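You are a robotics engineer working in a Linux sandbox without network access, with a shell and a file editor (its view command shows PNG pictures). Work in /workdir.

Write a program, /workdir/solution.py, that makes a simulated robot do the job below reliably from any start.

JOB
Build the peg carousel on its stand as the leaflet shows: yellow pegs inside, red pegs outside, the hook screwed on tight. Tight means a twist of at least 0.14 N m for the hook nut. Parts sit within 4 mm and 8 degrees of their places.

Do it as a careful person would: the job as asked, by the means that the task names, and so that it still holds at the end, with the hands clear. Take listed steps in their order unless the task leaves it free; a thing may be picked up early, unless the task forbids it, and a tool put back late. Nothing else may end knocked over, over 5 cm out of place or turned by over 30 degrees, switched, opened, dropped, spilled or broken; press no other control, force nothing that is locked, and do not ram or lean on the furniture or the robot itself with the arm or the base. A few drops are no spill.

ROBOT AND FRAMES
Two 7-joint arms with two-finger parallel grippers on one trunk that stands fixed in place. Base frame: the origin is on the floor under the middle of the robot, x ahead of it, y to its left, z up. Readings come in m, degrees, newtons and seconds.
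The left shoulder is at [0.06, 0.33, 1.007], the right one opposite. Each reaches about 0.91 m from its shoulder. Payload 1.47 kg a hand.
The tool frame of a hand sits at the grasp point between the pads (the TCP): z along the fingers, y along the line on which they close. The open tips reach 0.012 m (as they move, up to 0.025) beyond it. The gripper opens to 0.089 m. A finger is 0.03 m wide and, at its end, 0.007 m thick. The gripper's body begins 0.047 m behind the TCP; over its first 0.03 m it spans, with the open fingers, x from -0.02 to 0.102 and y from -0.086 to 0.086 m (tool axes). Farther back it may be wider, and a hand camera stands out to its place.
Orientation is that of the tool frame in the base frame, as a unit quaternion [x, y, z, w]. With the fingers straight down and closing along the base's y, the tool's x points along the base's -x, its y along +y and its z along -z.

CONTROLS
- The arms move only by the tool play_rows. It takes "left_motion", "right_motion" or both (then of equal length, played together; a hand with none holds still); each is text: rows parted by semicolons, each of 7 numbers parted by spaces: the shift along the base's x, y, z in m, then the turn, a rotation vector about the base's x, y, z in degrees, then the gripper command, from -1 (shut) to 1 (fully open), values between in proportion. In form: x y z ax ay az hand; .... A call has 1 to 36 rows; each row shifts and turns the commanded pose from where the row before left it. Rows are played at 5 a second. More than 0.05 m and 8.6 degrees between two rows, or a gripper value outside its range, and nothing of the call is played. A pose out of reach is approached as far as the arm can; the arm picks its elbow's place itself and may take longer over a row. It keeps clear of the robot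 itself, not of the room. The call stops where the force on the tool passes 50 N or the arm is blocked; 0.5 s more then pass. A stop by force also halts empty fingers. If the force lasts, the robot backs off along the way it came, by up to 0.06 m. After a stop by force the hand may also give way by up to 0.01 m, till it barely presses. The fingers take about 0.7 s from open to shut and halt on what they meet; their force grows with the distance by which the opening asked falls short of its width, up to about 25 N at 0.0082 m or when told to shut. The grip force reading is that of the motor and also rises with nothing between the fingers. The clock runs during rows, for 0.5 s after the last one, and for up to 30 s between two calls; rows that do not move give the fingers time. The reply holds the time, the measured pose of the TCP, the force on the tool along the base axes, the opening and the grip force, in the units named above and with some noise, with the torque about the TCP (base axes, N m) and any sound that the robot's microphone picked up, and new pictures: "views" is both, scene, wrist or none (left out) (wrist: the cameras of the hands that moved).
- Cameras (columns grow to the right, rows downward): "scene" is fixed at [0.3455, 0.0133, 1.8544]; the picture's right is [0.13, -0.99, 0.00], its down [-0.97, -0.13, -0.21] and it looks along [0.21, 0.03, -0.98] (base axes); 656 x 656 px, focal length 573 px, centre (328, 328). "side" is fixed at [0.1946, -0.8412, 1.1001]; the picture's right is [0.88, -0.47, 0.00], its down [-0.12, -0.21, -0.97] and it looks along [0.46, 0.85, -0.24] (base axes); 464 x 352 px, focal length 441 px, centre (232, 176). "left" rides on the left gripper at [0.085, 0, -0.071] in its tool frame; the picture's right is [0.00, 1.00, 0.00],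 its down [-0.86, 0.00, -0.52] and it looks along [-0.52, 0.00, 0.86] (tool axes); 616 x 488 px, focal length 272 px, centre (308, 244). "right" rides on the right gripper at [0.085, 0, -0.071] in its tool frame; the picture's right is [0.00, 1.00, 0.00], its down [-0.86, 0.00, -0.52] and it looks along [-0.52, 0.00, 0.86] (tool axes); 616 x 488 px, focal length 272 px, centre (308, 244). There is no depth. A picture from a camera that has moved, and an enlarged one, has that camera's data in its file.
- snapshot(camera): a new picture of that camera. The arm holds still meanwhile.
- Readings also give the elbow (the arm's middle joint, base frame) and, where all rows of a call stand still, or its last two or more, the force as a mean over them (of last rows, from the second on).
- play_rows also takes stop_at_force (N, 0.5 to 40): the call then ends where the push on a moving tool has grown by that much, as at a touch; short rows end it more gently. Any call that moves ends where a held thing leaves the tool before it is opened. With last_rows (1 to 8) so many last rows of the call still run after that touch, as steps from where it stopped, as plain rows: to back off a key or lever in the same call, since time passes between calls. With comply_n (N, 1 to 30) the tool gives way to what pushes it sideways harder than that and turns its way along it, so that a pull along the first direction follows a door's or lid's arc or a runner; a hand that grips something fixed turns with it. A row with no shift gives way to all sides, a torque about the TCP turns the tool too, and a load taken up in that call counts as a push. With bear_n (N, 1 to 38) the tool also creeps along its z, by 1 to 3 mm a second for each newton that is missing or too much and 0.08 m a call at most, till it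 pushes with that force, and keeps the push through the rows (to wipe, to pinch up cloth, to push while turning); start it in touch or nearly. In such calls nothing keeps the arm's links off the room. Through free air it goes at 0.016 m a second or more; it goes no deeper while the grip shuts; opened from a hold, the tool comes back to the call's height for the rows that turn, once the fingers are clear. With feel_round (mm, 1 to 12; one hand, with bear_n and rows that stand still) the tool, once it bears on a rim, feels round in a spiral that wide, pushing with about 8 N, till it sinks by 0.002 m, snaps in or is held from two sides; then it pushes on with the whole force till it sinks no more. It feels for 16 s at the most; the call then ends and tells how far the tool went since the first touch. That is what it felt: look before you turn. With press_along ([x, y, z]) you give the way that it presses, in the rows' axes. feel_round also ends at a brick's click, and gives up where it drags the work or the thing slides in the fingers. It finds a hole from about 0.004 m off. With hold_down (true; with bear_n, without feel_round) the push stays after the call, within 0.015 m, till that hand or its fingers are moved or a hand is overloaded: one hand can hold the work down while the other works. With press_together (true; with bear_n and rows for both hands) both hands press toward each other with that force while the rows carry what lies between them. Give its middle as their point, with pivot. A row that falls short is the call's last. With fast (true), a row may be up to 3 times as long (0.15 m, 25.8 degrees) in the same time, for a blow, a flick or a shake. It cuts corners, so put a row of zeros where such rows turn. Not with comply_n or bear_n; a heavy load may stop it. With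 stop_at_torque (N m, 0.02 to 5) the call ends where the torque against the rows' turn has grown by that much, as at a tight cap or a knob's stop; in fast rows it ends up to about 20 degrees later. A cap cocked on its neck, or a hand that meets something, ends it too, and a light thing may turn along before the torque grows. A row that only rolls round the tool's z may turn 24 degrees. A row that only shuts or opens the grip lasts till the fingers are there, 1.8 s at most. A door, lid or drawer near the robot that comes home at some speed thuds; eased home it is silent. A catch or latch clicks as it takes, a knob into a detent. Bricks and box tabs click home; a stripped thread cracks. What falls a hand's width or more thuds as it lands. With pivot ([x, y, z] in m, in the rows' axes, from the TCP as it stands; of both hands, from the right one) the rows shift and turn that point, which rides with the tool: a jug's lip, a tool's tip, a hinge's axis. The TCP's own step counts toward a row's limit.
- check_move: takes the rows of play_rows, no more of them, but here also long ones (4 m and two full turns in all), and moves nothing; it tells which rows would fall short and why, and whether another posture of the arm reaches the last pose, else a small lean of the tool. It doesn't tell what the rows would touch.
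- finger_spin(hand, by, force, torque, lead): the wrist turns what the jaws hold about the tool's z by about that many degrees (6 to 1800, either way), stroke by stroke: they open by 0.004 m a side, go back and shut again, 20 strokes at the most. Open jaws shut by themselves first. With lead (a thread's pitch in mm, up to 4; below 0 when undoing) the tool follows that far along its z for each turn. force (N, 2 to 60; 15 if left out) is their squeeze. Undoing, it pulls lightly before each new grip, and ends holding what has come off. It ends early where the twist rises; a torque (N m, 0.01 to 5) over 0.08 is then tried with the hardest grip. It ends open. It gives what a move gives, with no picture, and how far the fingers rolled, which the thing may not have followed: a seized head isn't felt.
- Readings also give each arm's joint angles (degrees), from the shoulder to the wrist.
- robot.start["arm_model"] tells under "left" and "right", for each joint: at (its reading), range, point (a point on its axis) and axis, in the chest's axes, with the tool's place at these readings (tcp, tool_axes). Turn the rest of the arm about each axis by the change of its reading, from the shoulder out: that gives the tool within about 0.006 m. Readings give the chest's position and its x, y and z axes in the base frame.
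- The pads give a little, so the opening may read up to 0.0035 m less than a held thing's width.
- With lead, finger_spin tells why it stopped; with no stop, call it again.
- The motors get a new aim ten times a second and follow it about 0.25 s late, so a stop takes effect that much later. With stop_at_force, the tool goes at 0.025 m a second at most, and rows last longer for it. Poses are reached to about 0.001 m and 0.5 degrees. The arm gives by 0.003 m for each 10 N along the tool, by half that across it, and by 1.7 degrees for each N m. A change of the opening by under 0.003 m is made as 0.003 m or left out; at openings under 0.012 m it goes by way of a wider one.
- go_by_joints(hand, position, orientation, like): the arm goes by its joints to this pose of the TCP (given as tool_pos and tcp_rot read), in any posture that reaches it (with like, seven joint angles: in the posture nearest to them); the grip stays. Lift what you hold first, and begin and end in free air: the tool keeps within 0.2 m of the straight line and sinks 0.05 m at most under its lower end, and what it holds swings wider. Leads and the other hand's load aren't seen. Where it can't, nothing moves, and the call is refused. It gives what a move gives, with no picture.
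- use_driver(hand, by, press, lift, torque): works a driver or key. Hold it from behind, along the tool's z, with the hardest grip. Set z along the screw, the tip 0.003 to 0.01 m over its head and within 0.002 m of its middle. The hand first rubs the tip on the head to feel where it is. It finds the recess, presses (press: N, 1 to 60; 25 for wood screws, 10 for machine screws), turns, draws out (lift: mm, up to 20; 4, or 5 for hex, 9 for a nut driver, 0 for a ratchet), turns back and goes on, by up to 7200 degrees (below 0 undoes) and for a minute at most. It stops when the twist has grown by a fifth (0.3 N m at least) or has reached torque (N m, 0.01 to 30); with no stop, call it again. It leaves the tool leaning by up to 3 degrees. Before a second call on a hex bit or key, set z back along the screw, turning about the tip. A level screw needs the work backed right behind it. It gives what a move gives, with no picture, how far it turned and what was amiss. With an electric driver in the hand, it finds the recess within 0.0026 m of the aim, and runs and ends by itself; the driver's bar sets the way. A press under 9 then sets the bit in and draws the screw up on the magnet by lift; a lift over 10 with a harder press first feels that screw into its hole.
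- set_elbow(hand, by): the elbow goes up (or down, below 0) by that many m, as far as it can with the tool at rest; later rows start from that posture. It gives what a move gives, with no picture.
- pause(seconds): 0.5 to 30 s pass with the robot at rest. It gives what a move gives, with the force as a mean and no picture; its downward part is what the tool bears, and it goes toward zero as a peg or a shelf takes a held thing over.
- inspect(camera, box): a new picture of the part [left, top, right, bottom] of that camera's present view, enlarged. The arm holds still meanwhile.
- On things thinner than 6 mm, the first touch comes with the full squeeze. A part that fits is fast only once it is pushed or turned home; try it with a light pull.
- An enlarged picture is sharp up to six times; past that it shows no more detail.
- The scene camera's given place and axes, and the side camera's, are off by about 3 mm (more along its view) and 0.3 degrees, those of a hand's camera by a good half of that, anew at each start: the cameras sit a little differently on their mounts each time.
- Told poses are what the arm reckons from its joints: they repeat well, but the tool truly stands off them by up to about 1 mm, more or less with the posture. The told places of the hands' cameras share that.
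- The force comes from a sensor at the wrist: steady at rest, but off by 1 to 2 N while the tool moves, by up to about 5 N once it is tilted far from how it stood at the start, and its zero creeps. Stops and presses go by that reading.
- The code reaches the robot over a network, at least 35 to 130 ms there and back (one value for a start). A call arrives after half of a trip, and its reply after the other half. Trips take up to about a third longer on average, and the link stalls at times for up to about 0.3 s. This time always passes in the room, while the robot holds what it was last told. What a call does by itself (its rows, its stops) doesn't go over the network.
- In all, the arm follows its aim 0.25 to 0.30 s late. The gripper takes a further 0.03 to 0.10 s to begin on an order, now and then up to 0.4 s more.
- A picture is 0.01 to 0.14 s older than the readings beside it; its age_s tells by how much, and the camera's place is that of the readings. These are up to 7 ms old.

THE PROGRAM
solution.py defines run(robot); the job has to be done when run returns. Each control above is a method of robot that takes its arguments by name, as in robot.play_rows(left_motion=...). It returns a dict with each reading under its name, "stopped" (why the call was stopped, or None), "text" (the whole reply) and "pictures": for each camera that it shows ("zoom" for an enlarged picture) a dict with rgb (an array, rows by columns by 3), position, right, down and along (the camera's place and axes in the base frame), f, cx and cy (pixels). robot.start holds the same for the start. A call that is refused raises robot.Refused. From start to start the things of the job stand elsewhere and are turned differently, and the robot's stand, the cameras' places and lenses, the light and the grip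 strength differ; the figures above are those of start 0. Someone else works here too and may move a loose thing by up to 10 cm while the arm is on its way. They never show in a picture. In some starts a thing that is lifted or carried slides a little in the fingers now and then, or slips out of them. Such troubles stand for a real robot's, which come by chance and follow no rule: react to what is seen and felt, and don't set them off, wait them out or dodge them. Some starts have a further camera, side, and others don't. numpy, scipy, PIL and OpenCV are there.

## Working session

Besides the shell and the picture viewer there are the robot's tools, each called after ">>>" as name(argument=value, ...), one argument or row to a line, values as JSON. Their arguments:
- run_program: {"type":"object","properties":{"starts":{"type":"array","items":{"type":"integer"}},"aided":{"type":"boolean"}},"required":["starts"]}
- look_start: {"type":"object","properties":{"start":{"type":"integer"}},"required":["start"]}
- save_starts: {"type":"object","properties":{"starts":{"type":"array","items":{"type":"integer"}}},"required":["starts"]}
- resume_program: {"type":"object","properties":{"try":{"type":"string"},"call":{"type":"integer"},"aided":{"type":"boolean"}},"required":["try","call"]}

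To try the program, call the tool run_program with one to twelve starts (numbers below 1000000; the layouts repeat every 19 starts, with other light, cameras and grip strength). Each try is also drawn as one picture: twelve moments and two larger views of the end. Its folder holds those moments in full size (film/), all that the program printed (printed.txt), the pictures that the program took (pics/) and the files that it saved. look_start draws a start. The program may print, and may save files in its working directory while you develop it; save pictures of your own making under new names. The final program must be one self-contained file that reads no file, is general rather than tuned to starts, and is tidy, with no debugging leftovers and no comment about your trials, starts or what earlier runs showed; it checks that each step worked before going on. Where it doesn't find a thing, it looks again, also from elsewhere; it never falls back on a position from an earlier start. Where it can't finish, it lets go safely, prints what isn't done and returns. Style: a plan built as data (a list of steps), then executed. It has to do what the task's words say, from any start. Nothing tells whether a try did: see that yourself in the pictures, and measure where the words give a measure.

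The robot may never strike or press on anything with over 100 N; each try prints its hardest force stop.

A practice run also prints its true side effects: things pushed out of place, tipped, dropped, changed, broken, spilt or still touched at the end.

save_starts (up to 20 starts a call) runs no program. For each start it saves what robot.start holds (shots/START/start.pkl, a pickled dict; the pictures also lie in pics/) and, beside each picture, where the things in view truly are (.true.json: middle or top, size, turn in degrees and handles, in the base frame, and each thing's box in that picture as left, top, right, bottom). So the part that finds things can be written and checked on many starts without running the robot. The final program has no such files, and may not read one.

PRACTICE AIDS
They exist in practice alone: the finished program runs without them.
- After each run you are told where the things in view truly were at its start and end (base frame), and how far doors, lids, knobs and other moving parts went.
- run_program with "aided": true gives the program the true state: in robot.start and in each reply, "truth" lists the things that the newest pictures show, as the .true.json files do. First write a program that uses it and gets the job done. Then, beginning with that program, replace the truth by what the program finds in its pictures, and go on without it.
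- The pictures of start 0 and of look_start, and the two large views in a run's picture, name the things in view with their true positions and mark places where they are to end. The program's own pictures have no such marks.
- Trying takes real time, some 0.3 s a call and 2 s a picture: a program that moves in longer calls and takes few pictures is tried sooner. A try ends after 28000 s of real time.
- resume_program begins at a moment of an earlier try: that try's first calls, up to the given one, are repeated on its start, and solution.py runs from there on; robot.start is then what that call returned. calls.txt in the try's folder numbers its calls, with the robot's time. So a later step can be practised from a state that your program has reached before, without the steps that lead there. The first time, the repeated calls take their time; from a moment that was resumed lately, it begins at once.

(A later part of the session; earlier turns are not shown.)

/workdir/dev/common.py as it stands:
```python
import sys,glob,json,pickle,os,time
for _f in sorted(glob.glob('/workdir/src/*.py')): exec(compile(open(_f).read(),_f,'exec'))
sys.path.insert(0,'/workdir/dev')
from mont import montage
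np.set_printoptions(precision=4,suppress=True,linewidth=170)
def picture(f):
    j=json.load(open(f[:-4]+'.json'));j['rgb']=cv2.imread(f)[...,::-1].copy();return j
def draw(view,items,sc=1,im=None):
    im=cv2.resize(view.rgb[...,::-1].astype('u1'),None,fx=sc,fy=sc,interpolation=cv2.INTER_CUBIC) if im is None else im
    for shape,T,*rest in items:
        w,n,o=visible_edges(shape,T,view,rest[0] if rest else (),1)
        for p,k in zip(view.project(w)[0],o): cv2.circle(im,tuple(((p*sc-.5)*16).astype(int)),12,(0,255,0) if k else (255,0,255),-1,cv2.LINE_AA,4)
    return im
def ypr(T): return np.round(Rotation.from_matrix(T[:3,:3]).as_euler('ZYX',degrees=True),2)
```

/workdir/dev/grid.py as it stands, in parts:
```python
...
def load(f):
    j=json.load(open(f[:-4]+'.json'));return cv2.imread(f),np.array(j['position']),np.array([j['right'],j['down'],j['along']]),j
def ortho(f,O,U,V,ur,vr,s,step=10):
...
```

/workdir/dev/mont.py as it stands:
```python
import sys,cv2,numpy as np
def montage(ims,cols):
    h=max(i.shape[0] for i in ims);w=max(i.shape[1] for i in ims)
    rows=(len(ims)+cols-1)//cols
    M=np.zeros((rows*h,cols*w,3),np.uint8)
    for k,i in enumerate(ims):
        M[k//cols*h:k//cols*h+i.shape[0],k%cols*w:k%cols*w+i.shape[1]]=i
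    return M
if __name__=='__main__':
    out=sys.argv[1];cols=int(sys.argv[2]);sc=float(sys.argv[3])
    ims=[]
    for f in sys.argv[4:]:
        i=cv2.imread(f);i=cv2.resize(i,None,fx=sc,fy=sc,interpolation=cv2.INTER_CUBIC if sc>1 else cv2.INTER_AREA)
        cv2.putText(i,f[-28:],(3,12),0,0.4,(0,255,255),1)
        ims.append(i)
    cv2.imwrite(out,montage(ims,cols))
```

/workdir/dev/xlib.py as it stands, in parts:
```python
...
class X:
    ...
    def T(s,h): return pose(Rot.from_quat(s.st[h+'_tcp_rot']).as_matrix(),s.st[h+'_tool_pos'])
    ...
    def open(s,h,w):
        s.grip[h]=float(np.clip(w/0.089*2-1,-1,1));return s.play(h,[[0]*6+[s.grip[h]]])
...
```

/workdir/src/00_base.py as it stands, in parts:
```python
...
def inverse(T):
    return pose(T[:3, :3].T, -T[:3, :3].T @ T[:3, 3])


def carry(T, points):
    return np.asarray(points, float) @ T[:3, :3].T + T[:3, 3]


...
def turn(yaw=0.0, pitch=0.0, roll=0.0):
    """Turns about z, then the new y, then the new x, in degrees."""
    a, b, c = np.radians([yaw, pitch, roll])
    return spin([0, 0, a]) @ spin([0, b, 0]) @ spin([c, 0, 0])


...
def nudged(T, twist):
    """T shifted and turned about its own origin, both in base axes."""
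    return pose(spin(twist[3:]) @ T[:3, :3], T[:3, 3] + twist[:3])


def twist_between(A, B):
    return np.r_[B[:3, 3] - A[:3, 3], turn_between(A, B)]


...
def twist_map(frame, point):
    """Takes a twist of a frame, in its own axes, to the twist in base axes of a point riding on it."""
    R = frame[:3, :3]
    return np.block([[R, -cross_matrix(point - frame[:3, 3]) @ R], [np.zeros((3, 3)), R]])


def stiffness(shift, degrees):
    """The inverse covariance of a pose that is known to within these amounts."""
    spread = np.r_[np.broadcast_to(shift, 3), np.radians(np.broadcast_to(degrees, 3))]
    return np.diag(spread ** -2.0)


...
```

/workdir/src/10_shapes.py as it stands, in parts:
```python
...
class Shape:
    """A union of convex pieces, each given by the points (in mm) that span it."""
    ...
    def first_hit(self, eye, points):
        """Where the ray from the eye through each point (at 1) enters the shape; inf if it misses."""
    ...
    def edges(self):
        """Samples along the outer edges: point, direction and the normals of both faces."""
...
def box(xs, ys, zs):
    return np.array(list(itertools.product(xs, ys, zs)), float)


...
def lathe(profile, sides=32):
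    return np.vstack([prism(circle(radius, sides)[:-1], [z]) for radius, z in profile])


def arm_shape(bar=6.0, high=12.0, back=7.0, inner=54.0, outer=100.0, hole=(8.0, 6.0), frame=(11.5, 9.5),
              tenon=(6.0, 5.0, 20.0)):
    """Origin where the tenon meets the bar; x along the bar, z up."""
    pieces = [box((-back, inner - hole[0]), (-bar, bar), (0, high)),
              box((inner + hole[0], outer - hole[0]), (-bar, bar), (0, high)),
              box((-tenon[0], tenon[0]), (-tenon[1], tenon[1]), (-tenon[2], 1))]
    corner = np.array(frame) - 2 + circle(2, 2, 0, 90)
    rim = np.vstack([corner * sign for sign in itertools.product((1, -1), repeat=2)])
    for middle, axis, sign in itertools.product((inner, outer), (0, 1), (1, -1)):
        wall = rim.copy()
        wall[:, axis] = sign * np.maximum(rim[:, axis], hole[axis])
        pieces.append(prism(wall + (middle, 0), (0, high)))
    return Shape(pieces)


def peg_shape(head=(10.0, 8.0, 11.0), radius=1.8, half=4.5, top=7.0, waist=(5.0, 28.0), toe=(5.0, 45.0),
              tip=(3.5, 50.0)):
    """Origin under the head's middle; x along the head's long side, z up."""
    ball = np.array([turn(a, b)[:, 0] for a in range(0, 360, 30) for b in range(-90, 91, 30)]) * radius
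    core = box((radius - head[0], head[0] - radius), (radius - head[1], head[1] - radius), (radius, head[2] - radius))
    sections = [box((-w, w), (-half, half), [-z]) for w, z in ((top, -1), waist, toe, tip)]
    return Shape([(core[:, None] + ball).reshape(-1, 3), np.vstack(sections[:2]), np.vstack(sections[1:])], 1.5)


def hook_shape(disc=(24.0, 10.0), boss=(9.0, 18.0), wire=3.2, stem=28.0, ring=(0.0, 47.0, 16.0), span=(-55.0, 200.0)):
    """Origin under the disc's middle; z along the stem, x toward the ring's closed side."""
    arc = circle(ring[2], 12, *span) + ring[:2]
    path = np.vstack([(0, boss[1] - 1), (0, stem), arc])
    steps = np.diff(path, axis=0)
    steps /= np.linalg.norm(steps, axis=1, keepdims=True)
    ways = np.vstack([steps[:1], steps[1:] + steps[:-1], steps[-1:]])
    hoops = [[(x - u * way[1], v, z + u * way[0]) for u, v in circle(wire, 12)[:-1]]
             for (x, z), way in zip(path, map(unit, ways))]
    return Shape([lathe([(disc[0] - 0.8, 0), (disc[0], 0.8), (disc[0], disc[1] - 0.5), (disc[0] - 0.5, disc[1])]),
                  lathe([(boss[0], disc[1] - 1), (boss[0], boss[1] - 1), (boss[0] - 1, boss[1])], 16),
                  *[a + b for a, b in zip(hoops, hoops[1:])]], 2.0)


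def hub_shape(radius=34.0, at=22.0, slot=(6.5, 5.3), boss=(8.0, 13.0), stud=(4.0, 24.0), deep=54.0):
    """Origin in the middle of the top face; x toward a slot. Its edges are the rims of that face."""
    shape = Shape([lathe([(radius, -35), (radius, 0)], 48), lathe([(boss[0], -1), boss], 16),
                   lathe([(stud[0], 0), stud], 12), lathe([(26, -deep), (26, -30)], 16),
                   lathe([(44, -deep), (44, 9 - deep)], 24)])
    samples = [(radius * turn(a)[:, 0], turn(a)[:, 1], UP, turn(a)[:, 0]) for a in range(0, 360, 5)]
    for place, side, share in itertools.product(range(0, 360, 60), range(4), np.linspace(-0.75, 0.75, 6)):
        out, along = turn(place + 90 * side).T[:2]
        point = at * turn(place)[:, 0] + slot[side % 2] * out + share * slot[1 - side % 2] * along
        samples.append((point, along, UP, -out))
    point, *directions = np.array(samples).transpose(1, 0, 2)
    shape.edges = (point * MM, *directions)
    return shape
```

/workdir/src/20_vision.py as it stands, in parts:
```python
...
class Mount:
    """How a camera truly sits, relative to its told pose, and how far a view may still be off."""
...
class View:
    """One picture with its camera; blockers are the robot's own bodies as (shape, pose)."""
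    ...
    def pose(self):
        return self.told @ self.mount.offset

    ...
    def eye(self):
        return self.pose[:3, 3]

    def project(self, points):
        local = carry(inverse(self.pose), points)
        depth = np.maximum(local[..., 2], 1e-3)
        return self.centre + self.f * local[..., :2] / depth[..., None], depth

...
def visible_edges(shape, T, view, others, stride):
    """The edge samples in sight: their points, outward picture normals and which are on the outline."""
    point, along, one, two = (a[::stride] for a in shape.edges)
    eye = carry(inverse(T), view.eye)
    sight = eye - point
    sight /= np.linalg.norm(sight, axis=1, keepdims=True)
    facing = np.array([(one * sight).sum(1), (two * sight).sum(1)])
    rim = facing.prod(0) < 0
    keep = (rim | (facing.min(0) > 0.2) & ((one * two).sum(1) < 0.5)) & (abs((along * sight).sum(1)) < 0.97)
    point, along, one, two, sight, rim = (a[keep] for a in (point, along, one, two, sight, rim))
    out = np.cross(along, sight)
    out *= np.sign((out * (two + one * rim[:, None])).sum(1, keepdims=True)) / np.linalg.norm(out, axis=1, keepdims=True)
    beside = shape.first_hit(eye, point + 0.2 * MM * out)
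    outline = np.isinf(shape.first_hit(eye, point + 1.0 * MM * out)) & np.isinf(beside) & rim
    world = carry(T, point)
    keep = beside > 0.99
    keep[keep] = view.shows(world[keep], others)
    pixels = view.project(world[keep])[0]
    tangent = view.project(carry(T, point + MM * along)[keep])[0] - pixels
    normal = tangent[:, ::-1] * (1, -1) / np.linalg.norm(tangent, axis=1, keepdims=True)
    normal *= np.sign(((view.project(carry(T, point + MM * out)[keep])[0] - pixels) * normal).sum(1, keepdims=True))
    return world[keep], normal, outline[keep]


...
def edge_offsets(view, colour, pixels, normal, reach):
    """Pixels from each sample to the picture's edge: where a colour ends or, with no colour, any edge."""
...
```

View /workdir/dev/m0.png

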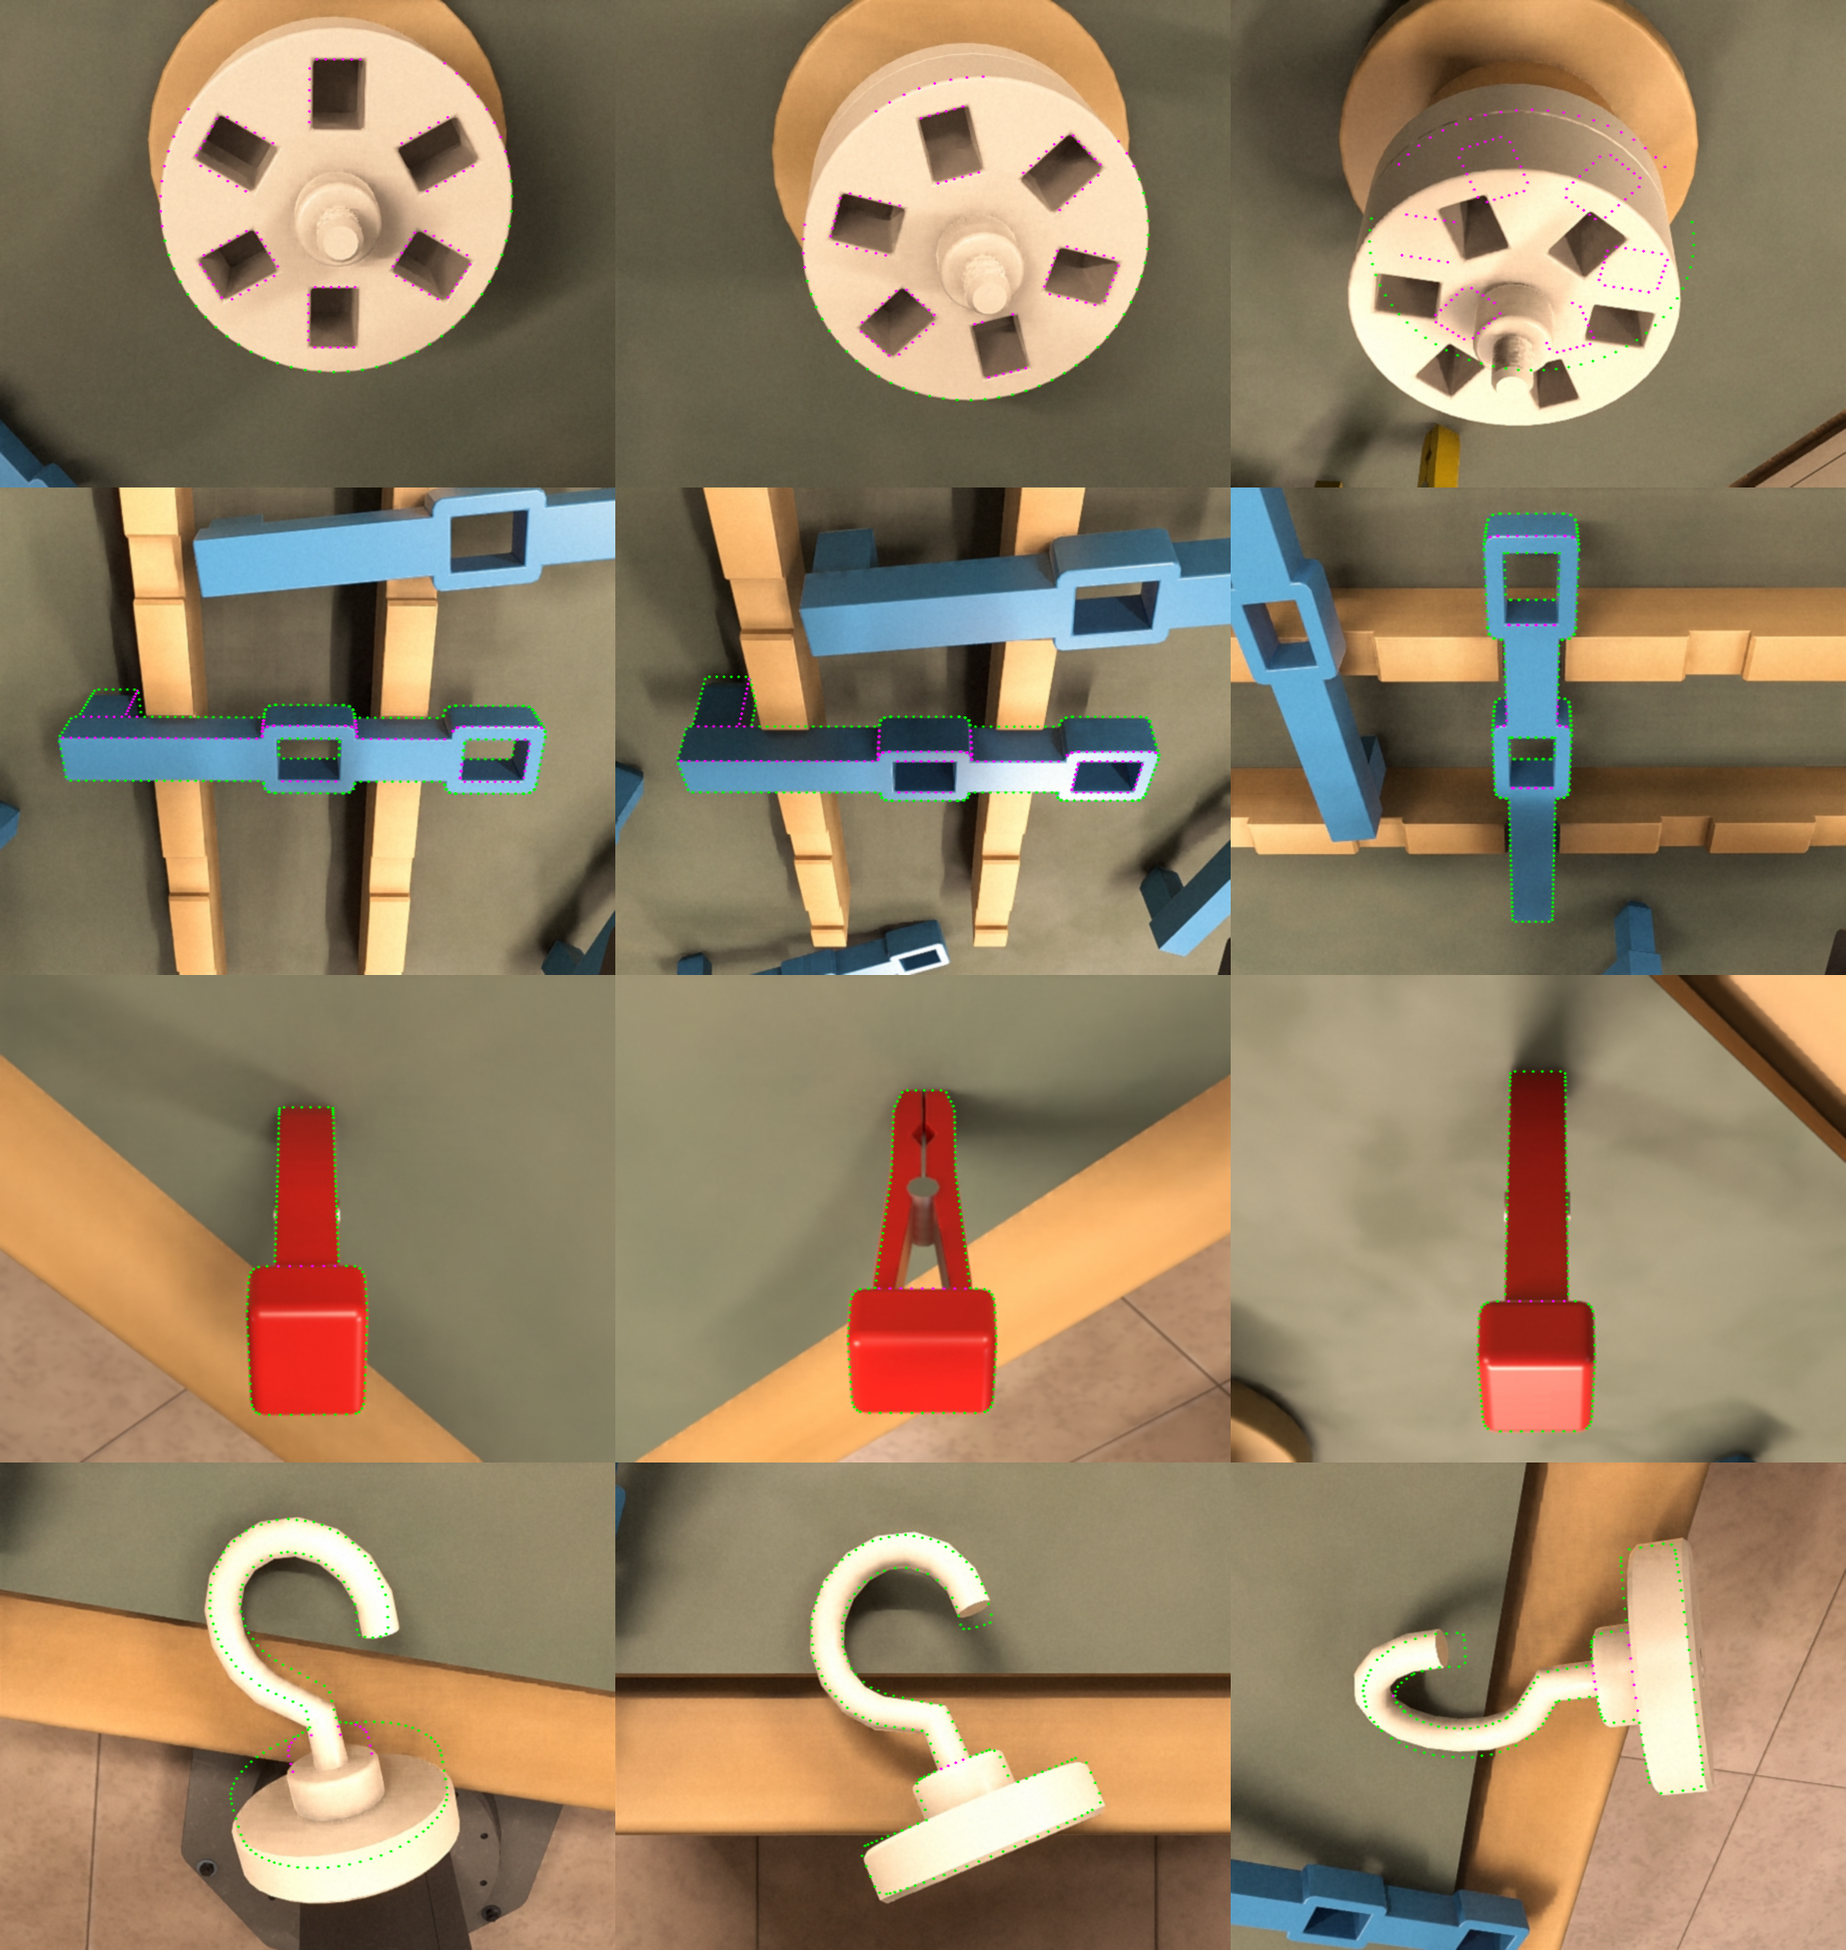

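```bash
cd /workdir; python3 - <<'E'
import re
p='src/20_vision.py';s=open(p).read()
s=s.replace('''    beside = shape.first_hit(eye, point + 0.2 * MM * out)
    outline = np.isinf(shape.first_hit(eye, point + 1.0 * MM * out)) & np.isinf(beside) & rim
    world = carry(T, point)
    keep = beside > 0.99
''','''    beside = shape.first_hit(eye, point + 0.1 * MM * (one + two))
    outline = np.isinf(shape.first_hit(eye, point + 1.0 * MM * out)) & np.isinf(beside) & rim
    world = carry(T, point)
    keep = beside > 0.999
''')
s=s.replace("out *= np.sign((out * (two + one * rim[:, None])).sum(1, keepdims=True)) / np.linalg.norm(out, axis=1, keepdims=True)","out *= np.sign((out * (two + one * rim[:, None])).sum(1, keepdims=True) + 1e-9)\n    out /= np.linalg.norm(out, axis=1, keepdims=True)")
open(p,'w').write(s)
p='src/10_shapes.py';s=open(p).read()
s=s.replace("tenon=(6.0, 5.0, 20.0)):","tenon=(6.0, 5.0, 20.0), lead=(1.0, 1.0, 3.0)):")
s=s.replace("box((-tenon[0], tenon[0]), (-tenon[1], tenon[1]), (-tenon[2], 1))]","np.vstack([box((-tenon[0], tenon[0]), (-tenon[1], tenon[1]), (lead[2] - tenon[2], 1)),\n                         box((lead[0] - tenon[0], tenon[0] - lead[0]), (lead[1] - tenon[1], tenon[1] - lead[1]), [-tenon[2]])])]")
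open(p,'w').write(s)
E
cat > dev/dimfit.py <<'E'
import inspect as _i
def flat(b):
    d={k:v.default for k,v in _i.signature(b).parameters.items()};return {k:np.atleast_1d(np.array(v,float)) for k,v in d.items()}
def build(b,d): return b(**{k:(tuple(v) if len(v)>1 else float(v[0])) for k,v in d.items()})
def dimfit(objs,mounts,reaches,nuis=(0.4e-3,0.05),fixm=False):
    "objs: dict name -> dict(b,d,free,col,T,views)"
    for reach in reaches:
        idx={};n=0;pri=[]
        def alloc(k,sig,val):
            nonlocal n
            idx[k]=slice(n,n+len(sig));n+=len(sig);pri.extend(zip(sig,val))
        for i,m in enumerate(mounts): alloc(('m',id(m)),[1e-6 if fixm else .002]*3+[1e-6 if fixm else .004]*3,twist_between(np.eye(4),m.offset)*(not fixm))
        for k,o in objs.items():
            alloc(('T',k),[.02]*3+[.3]*3,[0]*6)
            o['pl']=[(a,j) for a in o['free'] for j in range(len(o['d'][a])) if (a,j) not in o.get('hold',())]
            alloc(('d',k),[10. if a=='span' else 1. for a,j in o['pl']],[0]*len(o['pl']))
            for v in o['views']:
                if not hasattr(v,'nu'): v.nu=np.zeros(6);v.told0=v.told.copy()
                if ('v',id(v)) not in idx: alloc(('v',id(v)),[nuis[0]]*3+[np.radians(nuis[1])]*3,v.nu)
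        sig,val=np.array(pri).T;H=np.diag(sig**-2.);g=-val/sig**2;rms={}
        for k,o in objs.items():
            sh=o['sh']=build(o['b'],o['d']);P,A,N1,N2=sh.edges;dP=[]
            key=lambda s:np.c_[s.edges[0],(s.edges[2]+s.edges[3])*1e-3]
            for a,j in o['pl']:
                d2={x:y.copy() for x,y in o['d'].items()};d2[a][j]+=.02;s2=build(o['b'],d2)
                dist,nn=cKDTree(key(s2)).query(key(sh));D=(s2.edges[0][nn]-P)/.02;D[dist>1e-4]=0;dP.append(D)
            tree=cKDTree(P);T=o['T'];res=[]
            for v in o['views']:
                w,nrm,out=visible_edges(sh,T,v,o.get('others',()),1);pix,dep=v.project(w);sc=v.f/np.median(dep)
                span=max(3,(reach or .6)*MM*sc);off=edge_offsets(v,o['col'] if reach else None,pix,nrm,span)
                if reach and o['col']!='light': off[~out]=np.nan
                f=np.isfinite(off);w,nrm,pix,dep,off=w[f],nrm[f],pix[f],dep[f],off[f]
                pull=np.c_[nrm*v.f,-((pix-v.centre)*nrm).sum(1)]/dep[:,None]@v.pose[:3,:3].T
                J=np.zeros((len(w),n));S=np.c_[pull,np.cross(w-T[:3,3],pull)];J[:,idx['T',k]]=S
                J[:,idx['m',id(v.mount)]]=J[:,idx['v',id(v)]]=-S@twist_map(v.pose,T[:3,3])
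                nn=tree.query(carry(inverse(T),w))[1]
                for c,D in enumerate(dP): J[:,idx['d',k].start+c]=((D[nn]@T[:3,:3].T)*pull).sum(1)
                W=1/1.**2/(1+(off/(.3*span))**2)**2;H+=J.T@(J*W[:,None]);g+=J.T@(W*off);res+=list(off/sc*1000)
            rms[k]=round(float(np.median(np.abs(res))),3)
        x=np.linalg.solve(H,g);sd=np.sqrt(np.diag(np.linalg.inv(H)))
        for m in mounts: m.offset=nudged(m.offset,x[idx['m',id(m)]])
        done=set()
        for k,o in objs.items():
            o['T']=nudged(o['T'],x[idx['T',k]]);o['sd']={}
            for c,(a,j) in enumerate(o['pl']): o['d'][a][j]+=x[idx['d',k]][c];o['sd'][a,j]=sd[idx['d',k]][c]
            for v in o['views']:
                if id(v) not in done: done.add(id(v));v.nu+=x[idx['v',id(v)]];v.told=v.told0@nudged(np.eye(4),v.nu)
    print('median residual mm',rms)
    for m in mounts: t=twist_between(np.eye(4),m.offset);print('mount',t[:3]*1000,np.degrees(t[3:]))
    for k,o in objs.items():
        o['sh']=build(o['b'],o['d'])
        print(k,o['T'][:3,3],ypr(o['T']),'; '.join('%s%d %.2f~%.2f'%(a,j,o['d'][a][j],o['sd'][a,j]) for a,j in o['pl']))
        print('   nuis',' '.join(str(np.round(v.nu[:3]*1000,1)) for v in o['views']))
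E
cat > dev/dims1.py <<'E'
exec(open('/workdir/dev/common.py').read());exec(open('/workdir/dev/dimfit.py').read())
d='runs/004_start0/pics/%03d_zoom.png'
ML=Mount(np.eye(4),0.003);MR=Mount(np.eye(4),0.003);P=pickle.load(open('dev/p0.pkl','rb'))
V=lambda ids,M:[View(picture(d%i),M) for i in ids]
O={'arm':dict(b=arm_shape,col='blue',T=P['arm'],views=V([23,26,28,31,33,36],ML),free=[]),
'hub':dict(b=hub_shape,col='light',T=pose(turn(30),[.6797,-.0066,.818]),views=V([12,14,17,19],ML),free=['radius','at','slot']),
'peg':dict(b=peg_shape,col='red',T=P['peg'],views=V([57,59,62,64],MR),free=[]),
'hook':dict(b=hook_shape,col='white',T=pose(turn(22)@turn(0,105,0)@turn(90),[.458,.146,.765]),views=V([42,44,47,49,52],ML),free=[])}
for o in O.values(): o['d']=flat(o['b'])
dimfit({k:O[k] for k in('arm','hub','peg')},[ML,MR],(4,3,2,2,1,1,0,0))
dimfit({k:O[k] for k in('hook',)},[ML],(10,8,8,6,6,4),fixm=True,nuis=(1e-4,.01))
O['hook']['free']=['disc','boss','wire','stem','ring','span']
dimfit({k:O[k] for k in('hook',)},[ML],(5,4,4,3,3,2,2,1,1),fixm=True)
O['arm']['free']=['bar','high','back','inner','outer','hole','frame','tenon','lead'];O['peg']['free']=['head','radius','half','top','waist','toe','tip']
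O['arm2']=dict(O['arm'],T=pose(turn(12,11),[.577,.0965,.768]),views=V([40],ML),free=[]);del O['arm2']
dimfit(O,[ML,MR],(1,0,0,0,0,0))
ims=[draw(v,[(o['sh'],o['T'])]) for k in('hub','hook') for o in[O[k]] for v in o['views']]
cv2.imwrite('dev/m0.png',montage(ims,3))
pickle.dump(dict(ML=ML.offset,MR=MR.offset,**{k:o['T'] for k,o in O.items()}),open('dev/p1.pkl','wb'))
E
python3 dev/dims1.py
```

```text
median residual mm {'arm': 0.129, 'hub': 0.035, 'peg': 0.038}
mount [1.7881 0.9221 0.1718] [ 0.0597 -0.0731  0.0655]
mount [ 0.4186 -2.0046 -0.6566] [-0.3046  0.0877 -0.0021]
arm [0.6228 0.2595 0.7717] [-0.17  0.06  0.31] 
   nuis [ 0.5  0.1 -0.3] [-0.1  0.3 -0.3] [-0.1 -0.1 -0.3] [ 0.2  0.1 -0.1] [-0.2 -0.   0.5] [-0.1 -0.2  0.5]
hub [ 0.6796 -0.0083  0.8199] [29.86 -0.1  -0.11] radius0 33.64~0.11; at0 21.87~0.07; slot0 6.36~0.03; slot1 4.88~0.02
   nuis [ 0.2 -0.9 -0.2] [-0.6 -0.1  0.1] [-0.3  0.3  0. ] [0.5 0.5 0.1]
peg [ 0.523  -0.0348  0.7993] [48.32 -0.14  0.01] 
   nuis [ 0.   0.1 -0.2] [-0.2  0.2 -0.4] [ 0.3 -0.5  0.4] [-0.1  0.2  0.2]
median residual mm {'hook': 1.141}
mount [1.7868 0.9231 0.1731] [ 0.0597 -0.0731  0.0655]
hook [0.4581 0.1457 0.7673] [116.07   1.04 103.5 ] 
   nuis [-0.6  0.7  0.2] [-0.2  0.2  0.1] [-0.5 -0.6  0.1] [-0.4  0.1  0.1] [-0.2 -0.3  0. ]
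median residual mm {'hook': 0.141}
mount [1.7868 0.9231 0.1731] [ 0.0597 -0.0731  0.0655]
hook [0.4522 0.1449 0.7662] [114.31  21.08  95.56] disc0 26.78~0.07; disc1 10.64~0.06; boss0 10.60~0.09; boss1 20.53~0.08; wire0 3.33~0.02; stem0 32.88~0.13; ring0 0.16~0.08; ring1 54.89~0.12; ring2 19.02~0.04; span0 -70.11~0.80; span1 190.75~0.30
   nuis [ 0.4 -0.2  0.1] [-0.2 -0.1  1.3] [-0.2 -0.3  0. ] [ 0.3  0.3 -1.3] [ 0.3  0.2 -0. ]
median residual mm {'arm': 0.047, 'hub': 0.034, 'peg': 0.015, 'hook': 0.116}
mount [ 1.8203  0.8032 -0.2603] [ 0.0571 -0.0578  0.1057]
mount [ 0.4032 -0.8108  0.1005] [ 0.124   0.0815 -0.0194]
arm [0.6224 0.2595 0.7717] [-0.24  0.02  0.16] bar0 5.99~0.04; high0 11.59~0.07; back0 6.87~0.10; inner0 54.38~0.30; outer0 100.61~0.54; hole0 7.86~0.05; hole1 5.75~0.04; frame0 11.50~0.06; frame1 9.49~0.05; tenon0 6.08~0.05; tenon1 4.52~0.15; tenon2 20.59~0.58; lead0 1.61~0.40; lead1 1.48~0.49; lead2 3.22~0.57
   nuis [ 0.5  0.2 -0.2] [-0.2  0.3 -0.2] [-0.1 -0.2 -0.4] [ 0.2  0.1 -0. ] [-0.3 -0.   0.4] [-0.2 -0.1  0.4]
hub [ 0.6797 -0.0084  0.8196] [29.82 -0.1  -0.11] radius0 33.76~0.20; at0 21.95~0.13; slot0 6.38~0.04; slot1 4.89~0.03
   nuis [ 0.2 -0.8 -0.3] [-0.6 -0.1  0.1] [-0.3  0.3  0. ] [0.4 0.5 0.1]
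peg [ 0.523  -0.0347  0.799 ] [48.34 -0.2   0.01] head0 10.03~0.09; head1 7.98~0.07; head2 11.12~0.15; radius0 2.01~0.08; half0 4.46~0.04; top0 7.33~0.09; waist0 4.96~0.07; waist1 29.96~0.76; toe0 5.02~0.08; toe1 44.47~0.59; tip0 3.39~0.12; tip1 50.47~0.47
   nuis [-0.  0. -0.] [-0.3  0.2 -0.3] [ 0.3 -0.5  0.2] [-0.   0.3  0.2]
hook [0.4519 0.1446 0.7659] [114.52  20.65  95.9 ] disc0 26.99~0.15; disc1 10.77~0.08; boss0 10.91~0.09; boss1 20.77~0.13; wire0 3.46~0.03; stem0 33.33~0.22; ring0 0.04~0.07; ring1 55.28~0.31; ring2 19.16~0.11; span0 -70.48~0.88; span1 191.10~0.21
   nuis [ 0.4 -0.2 -0.1] [-0.1 -0.2  1.1] [-0.  -0.1 -0.5] [ 0.3  0.2 -0.7] [0.1 0.2 0.1]
```

View /workdir/dev/m0.png

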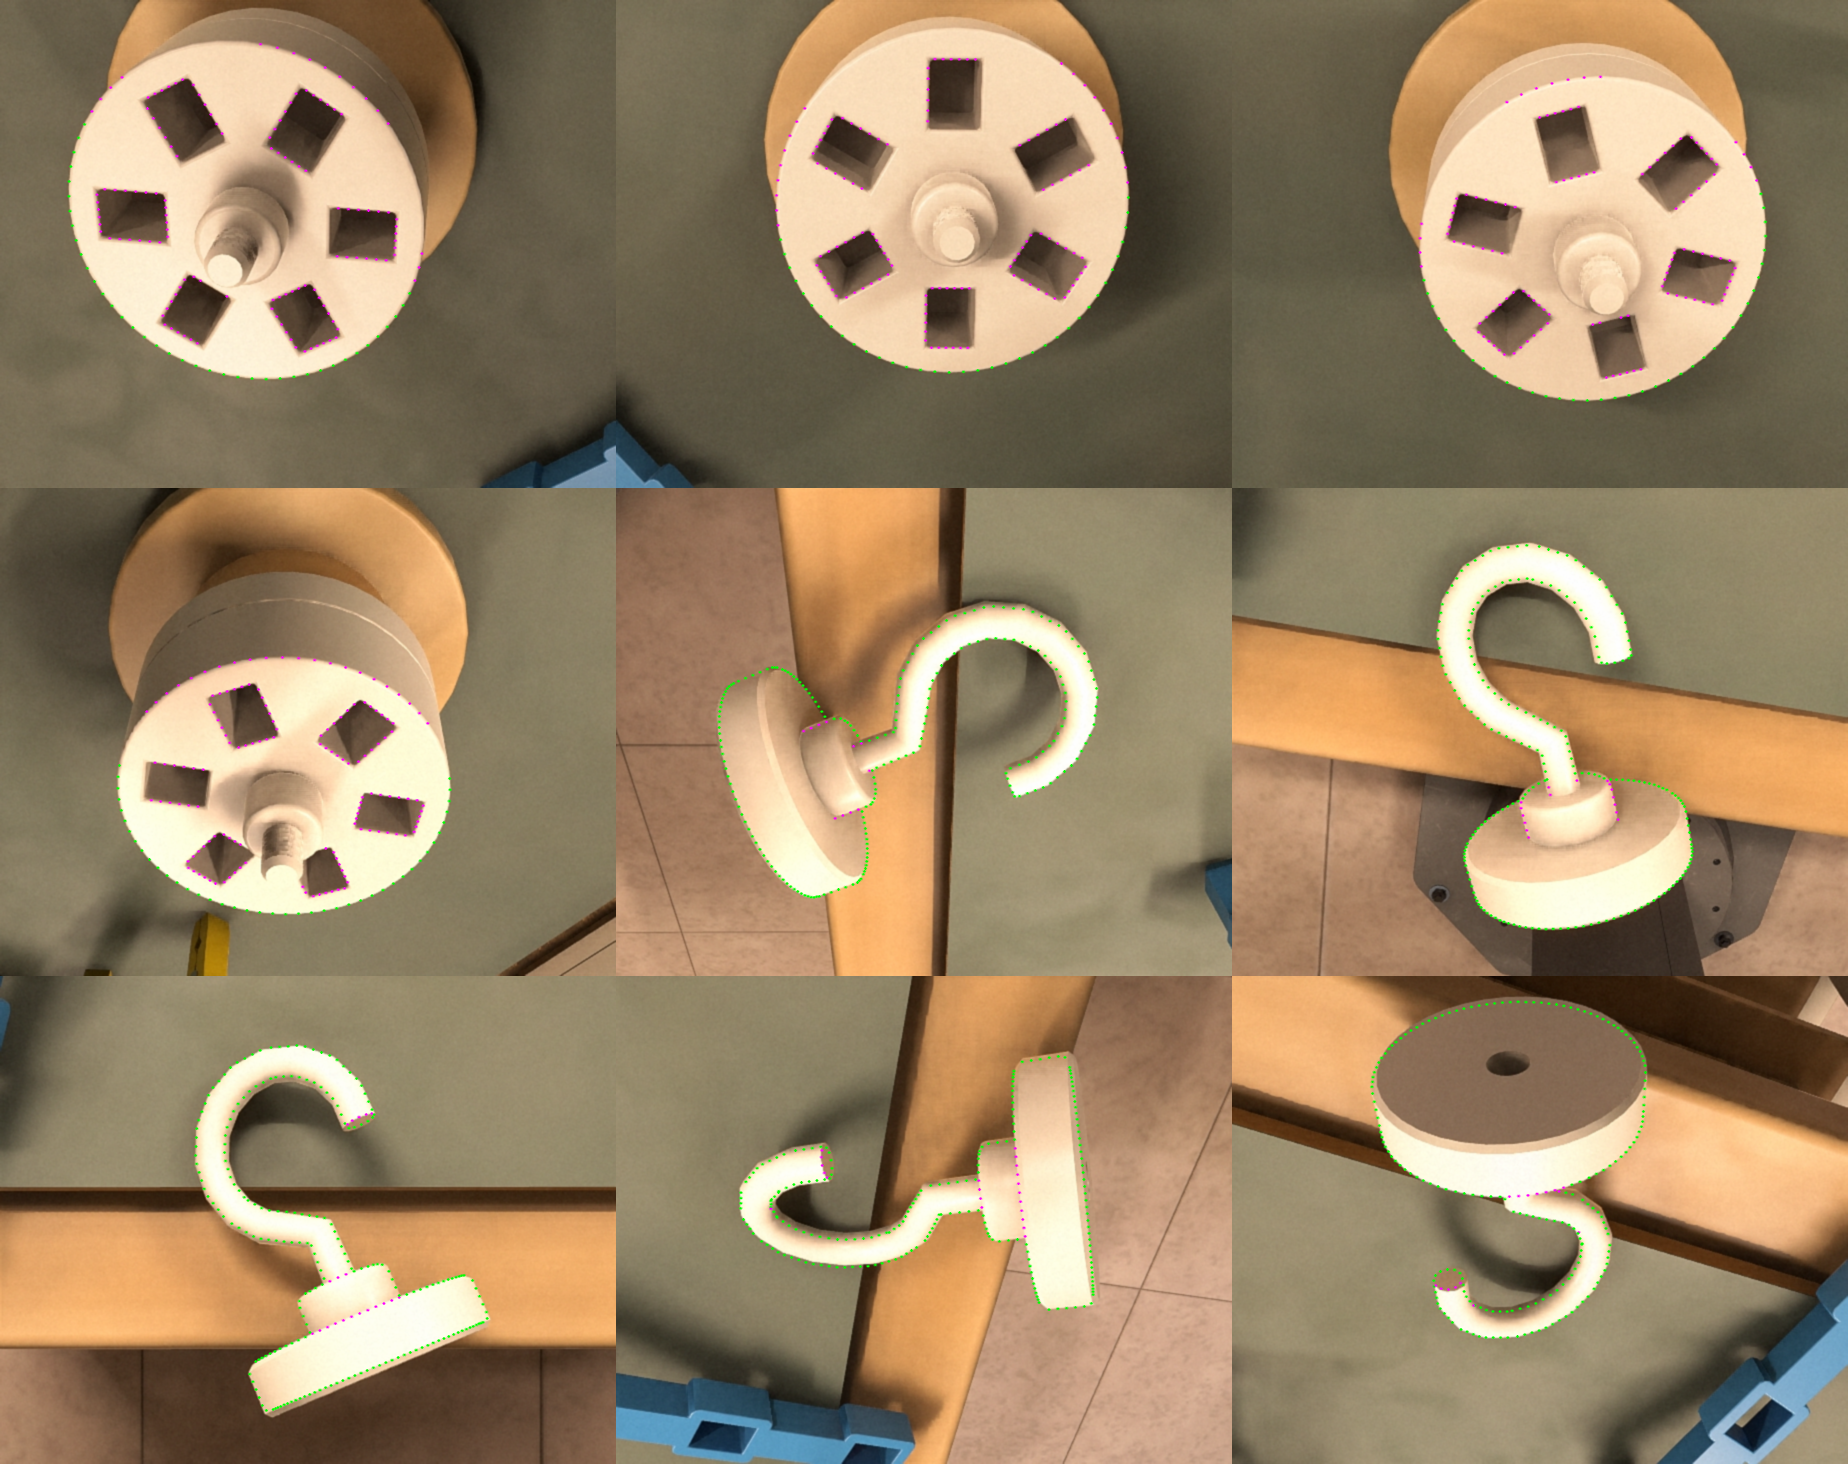

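```bash
cd /workdir; python3 - <<'E'
p='src/10_shapes.py';s=open(p).read()
s=s.replace("def arm_shape(bar=6.0, high=12.0, back=7.0, inner=54.0, outer=100.0, hole=(8.0, 6.0), frame=(11.5, 9.5),\n              tenon=(6.0, 5.0, 20.0), lead=(1.0, 1.0, 3.0)):","def arm_shape(bar=6.0, high=12.0, back=7.0, inner=54.0, outer=100.0, hole=(7.9, 5.8), frame=(11.5, 9.5),\n              tenon=(6.0, 4.5, 20.0), lead=(1.5, 1.5, 3.0)):")
s=s.replace("radius=1.8, half=4.5, top=7.0, waist=(5.0, 28.0), toe=(5.0, 45.0),\n              tip=(3.5, 50.0)","radius=2.0, half=4.5, top=7.35, waist=(5.0, 30.0), toe=(5.0, 44.0),\n              tip=(3.4, 50.0)")
s=s.replace("disc=(24.0, 10.0), boss=(9.0, 18.0), wire=3.2, stem=28.0, ring=(0.0, 47.0, 16.0), span=(-55.0, 200.0)","disc=(27.0, 12.0), boss=(11.0, 22.0), wire=3.5, stem=34.5, ring=(0.0, 56.5, 19.0), span=(-60.0, 190.0), bevel=1.0")
s=s.replace("lathe([(disc[0] - 0.8, 0), (disc[0], 0.8), (disc[0], disc[1] - 0.5), (disc[0] - 0.5, disc[1])])","lathe([(disc[0] - bevel, 0), (disc[0], bevel), (disc[0], disc[1] - bevel), (disc[0] - bevel, disc[1])])")
s=s.replace("slot=(6.5, 5.3), boss=(8.0, 13.0), stud=(4.0, 24.0), deep=54.0","slot=(6.4, 4.9), boss=(8.0, 12.0), stud=(4.0, 23.0), deep=71.0")
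open(p,'w').write(s)
E
cat > dev/dims2.py <<'E'
exec(open('/workdir/dev/common.py').read());exec(open('/workdir/dev/dimfit.py').read())
d='runs/004_start0/pics/%03d_zoom.png'
P=pickle.load(open('dev/p1.pkl','rb'));ML=Mount(P['ML'],0.001)
V=lambda ids,M:[View(picture(d%i),M) for i in ids]
O={'hook':dict(b=hook_shape,col='white',T=P['hook']@pose(None,[0,0,-.0012]),views=V([42,44,47,49,52],ML)+[View(picture('runs/002_start0/pics/013_zoom.png'),ML)],free=['disc','boss','wire','stem','ring','span','bevel'])}
for o in O.values(): o['d']=flat(o['b'])
dimfit(O,[ML],(0,0,0,0,0,0,0,0),fixm=True)
o=O['hook'];ims=[draw(v,[(o['sh'],o['T'])]) for v in o['views'][2:]]
hub=hub_shape();hub2=Shape([lathe([(34,-35),(34,0)],48),lathe([(8,-1),(8,12)],16),lathe([(4,0),(4,23)],12),lathe([(26,-71),(26,-30)],16),lathe([(44,-71),(44,-62)],24)],1)
for f,m in(('runs/002_start0/pics/010_zoom.png',Mount(np.eye(4),.005)),(d%19,ML)):
    v=View(picture(f),m);F=fit(hub,'light',P['hub'],[v],reaches=(8,6,4,3,2,1,0,0,0) if m is not ML else (1,0,0),prior=stiffness(1e-4,.01));print(F.score)
    ims.append(draw(v,[(hub2,F.sightings[0].pose)],1.35 if m is not ML else 1))
cv2.imwrite('dev/m0.png',montage(ims,3))
E
python3 dev/dims2.py; python3 - <<'E'
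import sys;sys.path.insert(0,'dev')
from grid import *;from mont import montage
import pickle
H=pickle.load(open('dev/hubs.pkl','rb'))
# start 16: camera nearly above the hub
f='shots/17/pics/000_scene.png';O=np.array([*H[17],0.])
o=[ortho(f,O+[0,0,z],np.array([0,-1.,0]),np.array([-1.,0,0]),(-520,520),vr,1.8,20) for z,vr in((.749,(-400,260)),)]
cv2.imwrite('dev/m1.png',o[0])
E
```

```text
median residual mm {'hook': 0.086}
mount [ 1.8203  0.8032 -0.2603] [ 0.0571 -0.0578  0.1057]
hook [0.4507 0.144  0.766 ] [114.94  20.41  96.48] disc0 27.11~0.05; disc1 12.11~0.06; boss0 11.16~0.05; boss1 22.13~0.06; wire0 3.53~0.02; stem0 34.65~0.11; ring0 -0.33~0.05; ring1 56.64~0.09; ring2 19.10~0.03; span0 -61.04~0.90; span1 191.14~0.23; bevel0 1.20~0.06
   nuis [ 0.2  0.  -0.4] [0.1 0.3 0.1] [-0.  -0.3 -0. ] [ 0.2 -0.   0. ] [-0.1 -0.2  0.3] [-0.  -0.  -0.1]
0.9675675675675676
0.9736842105263158
```

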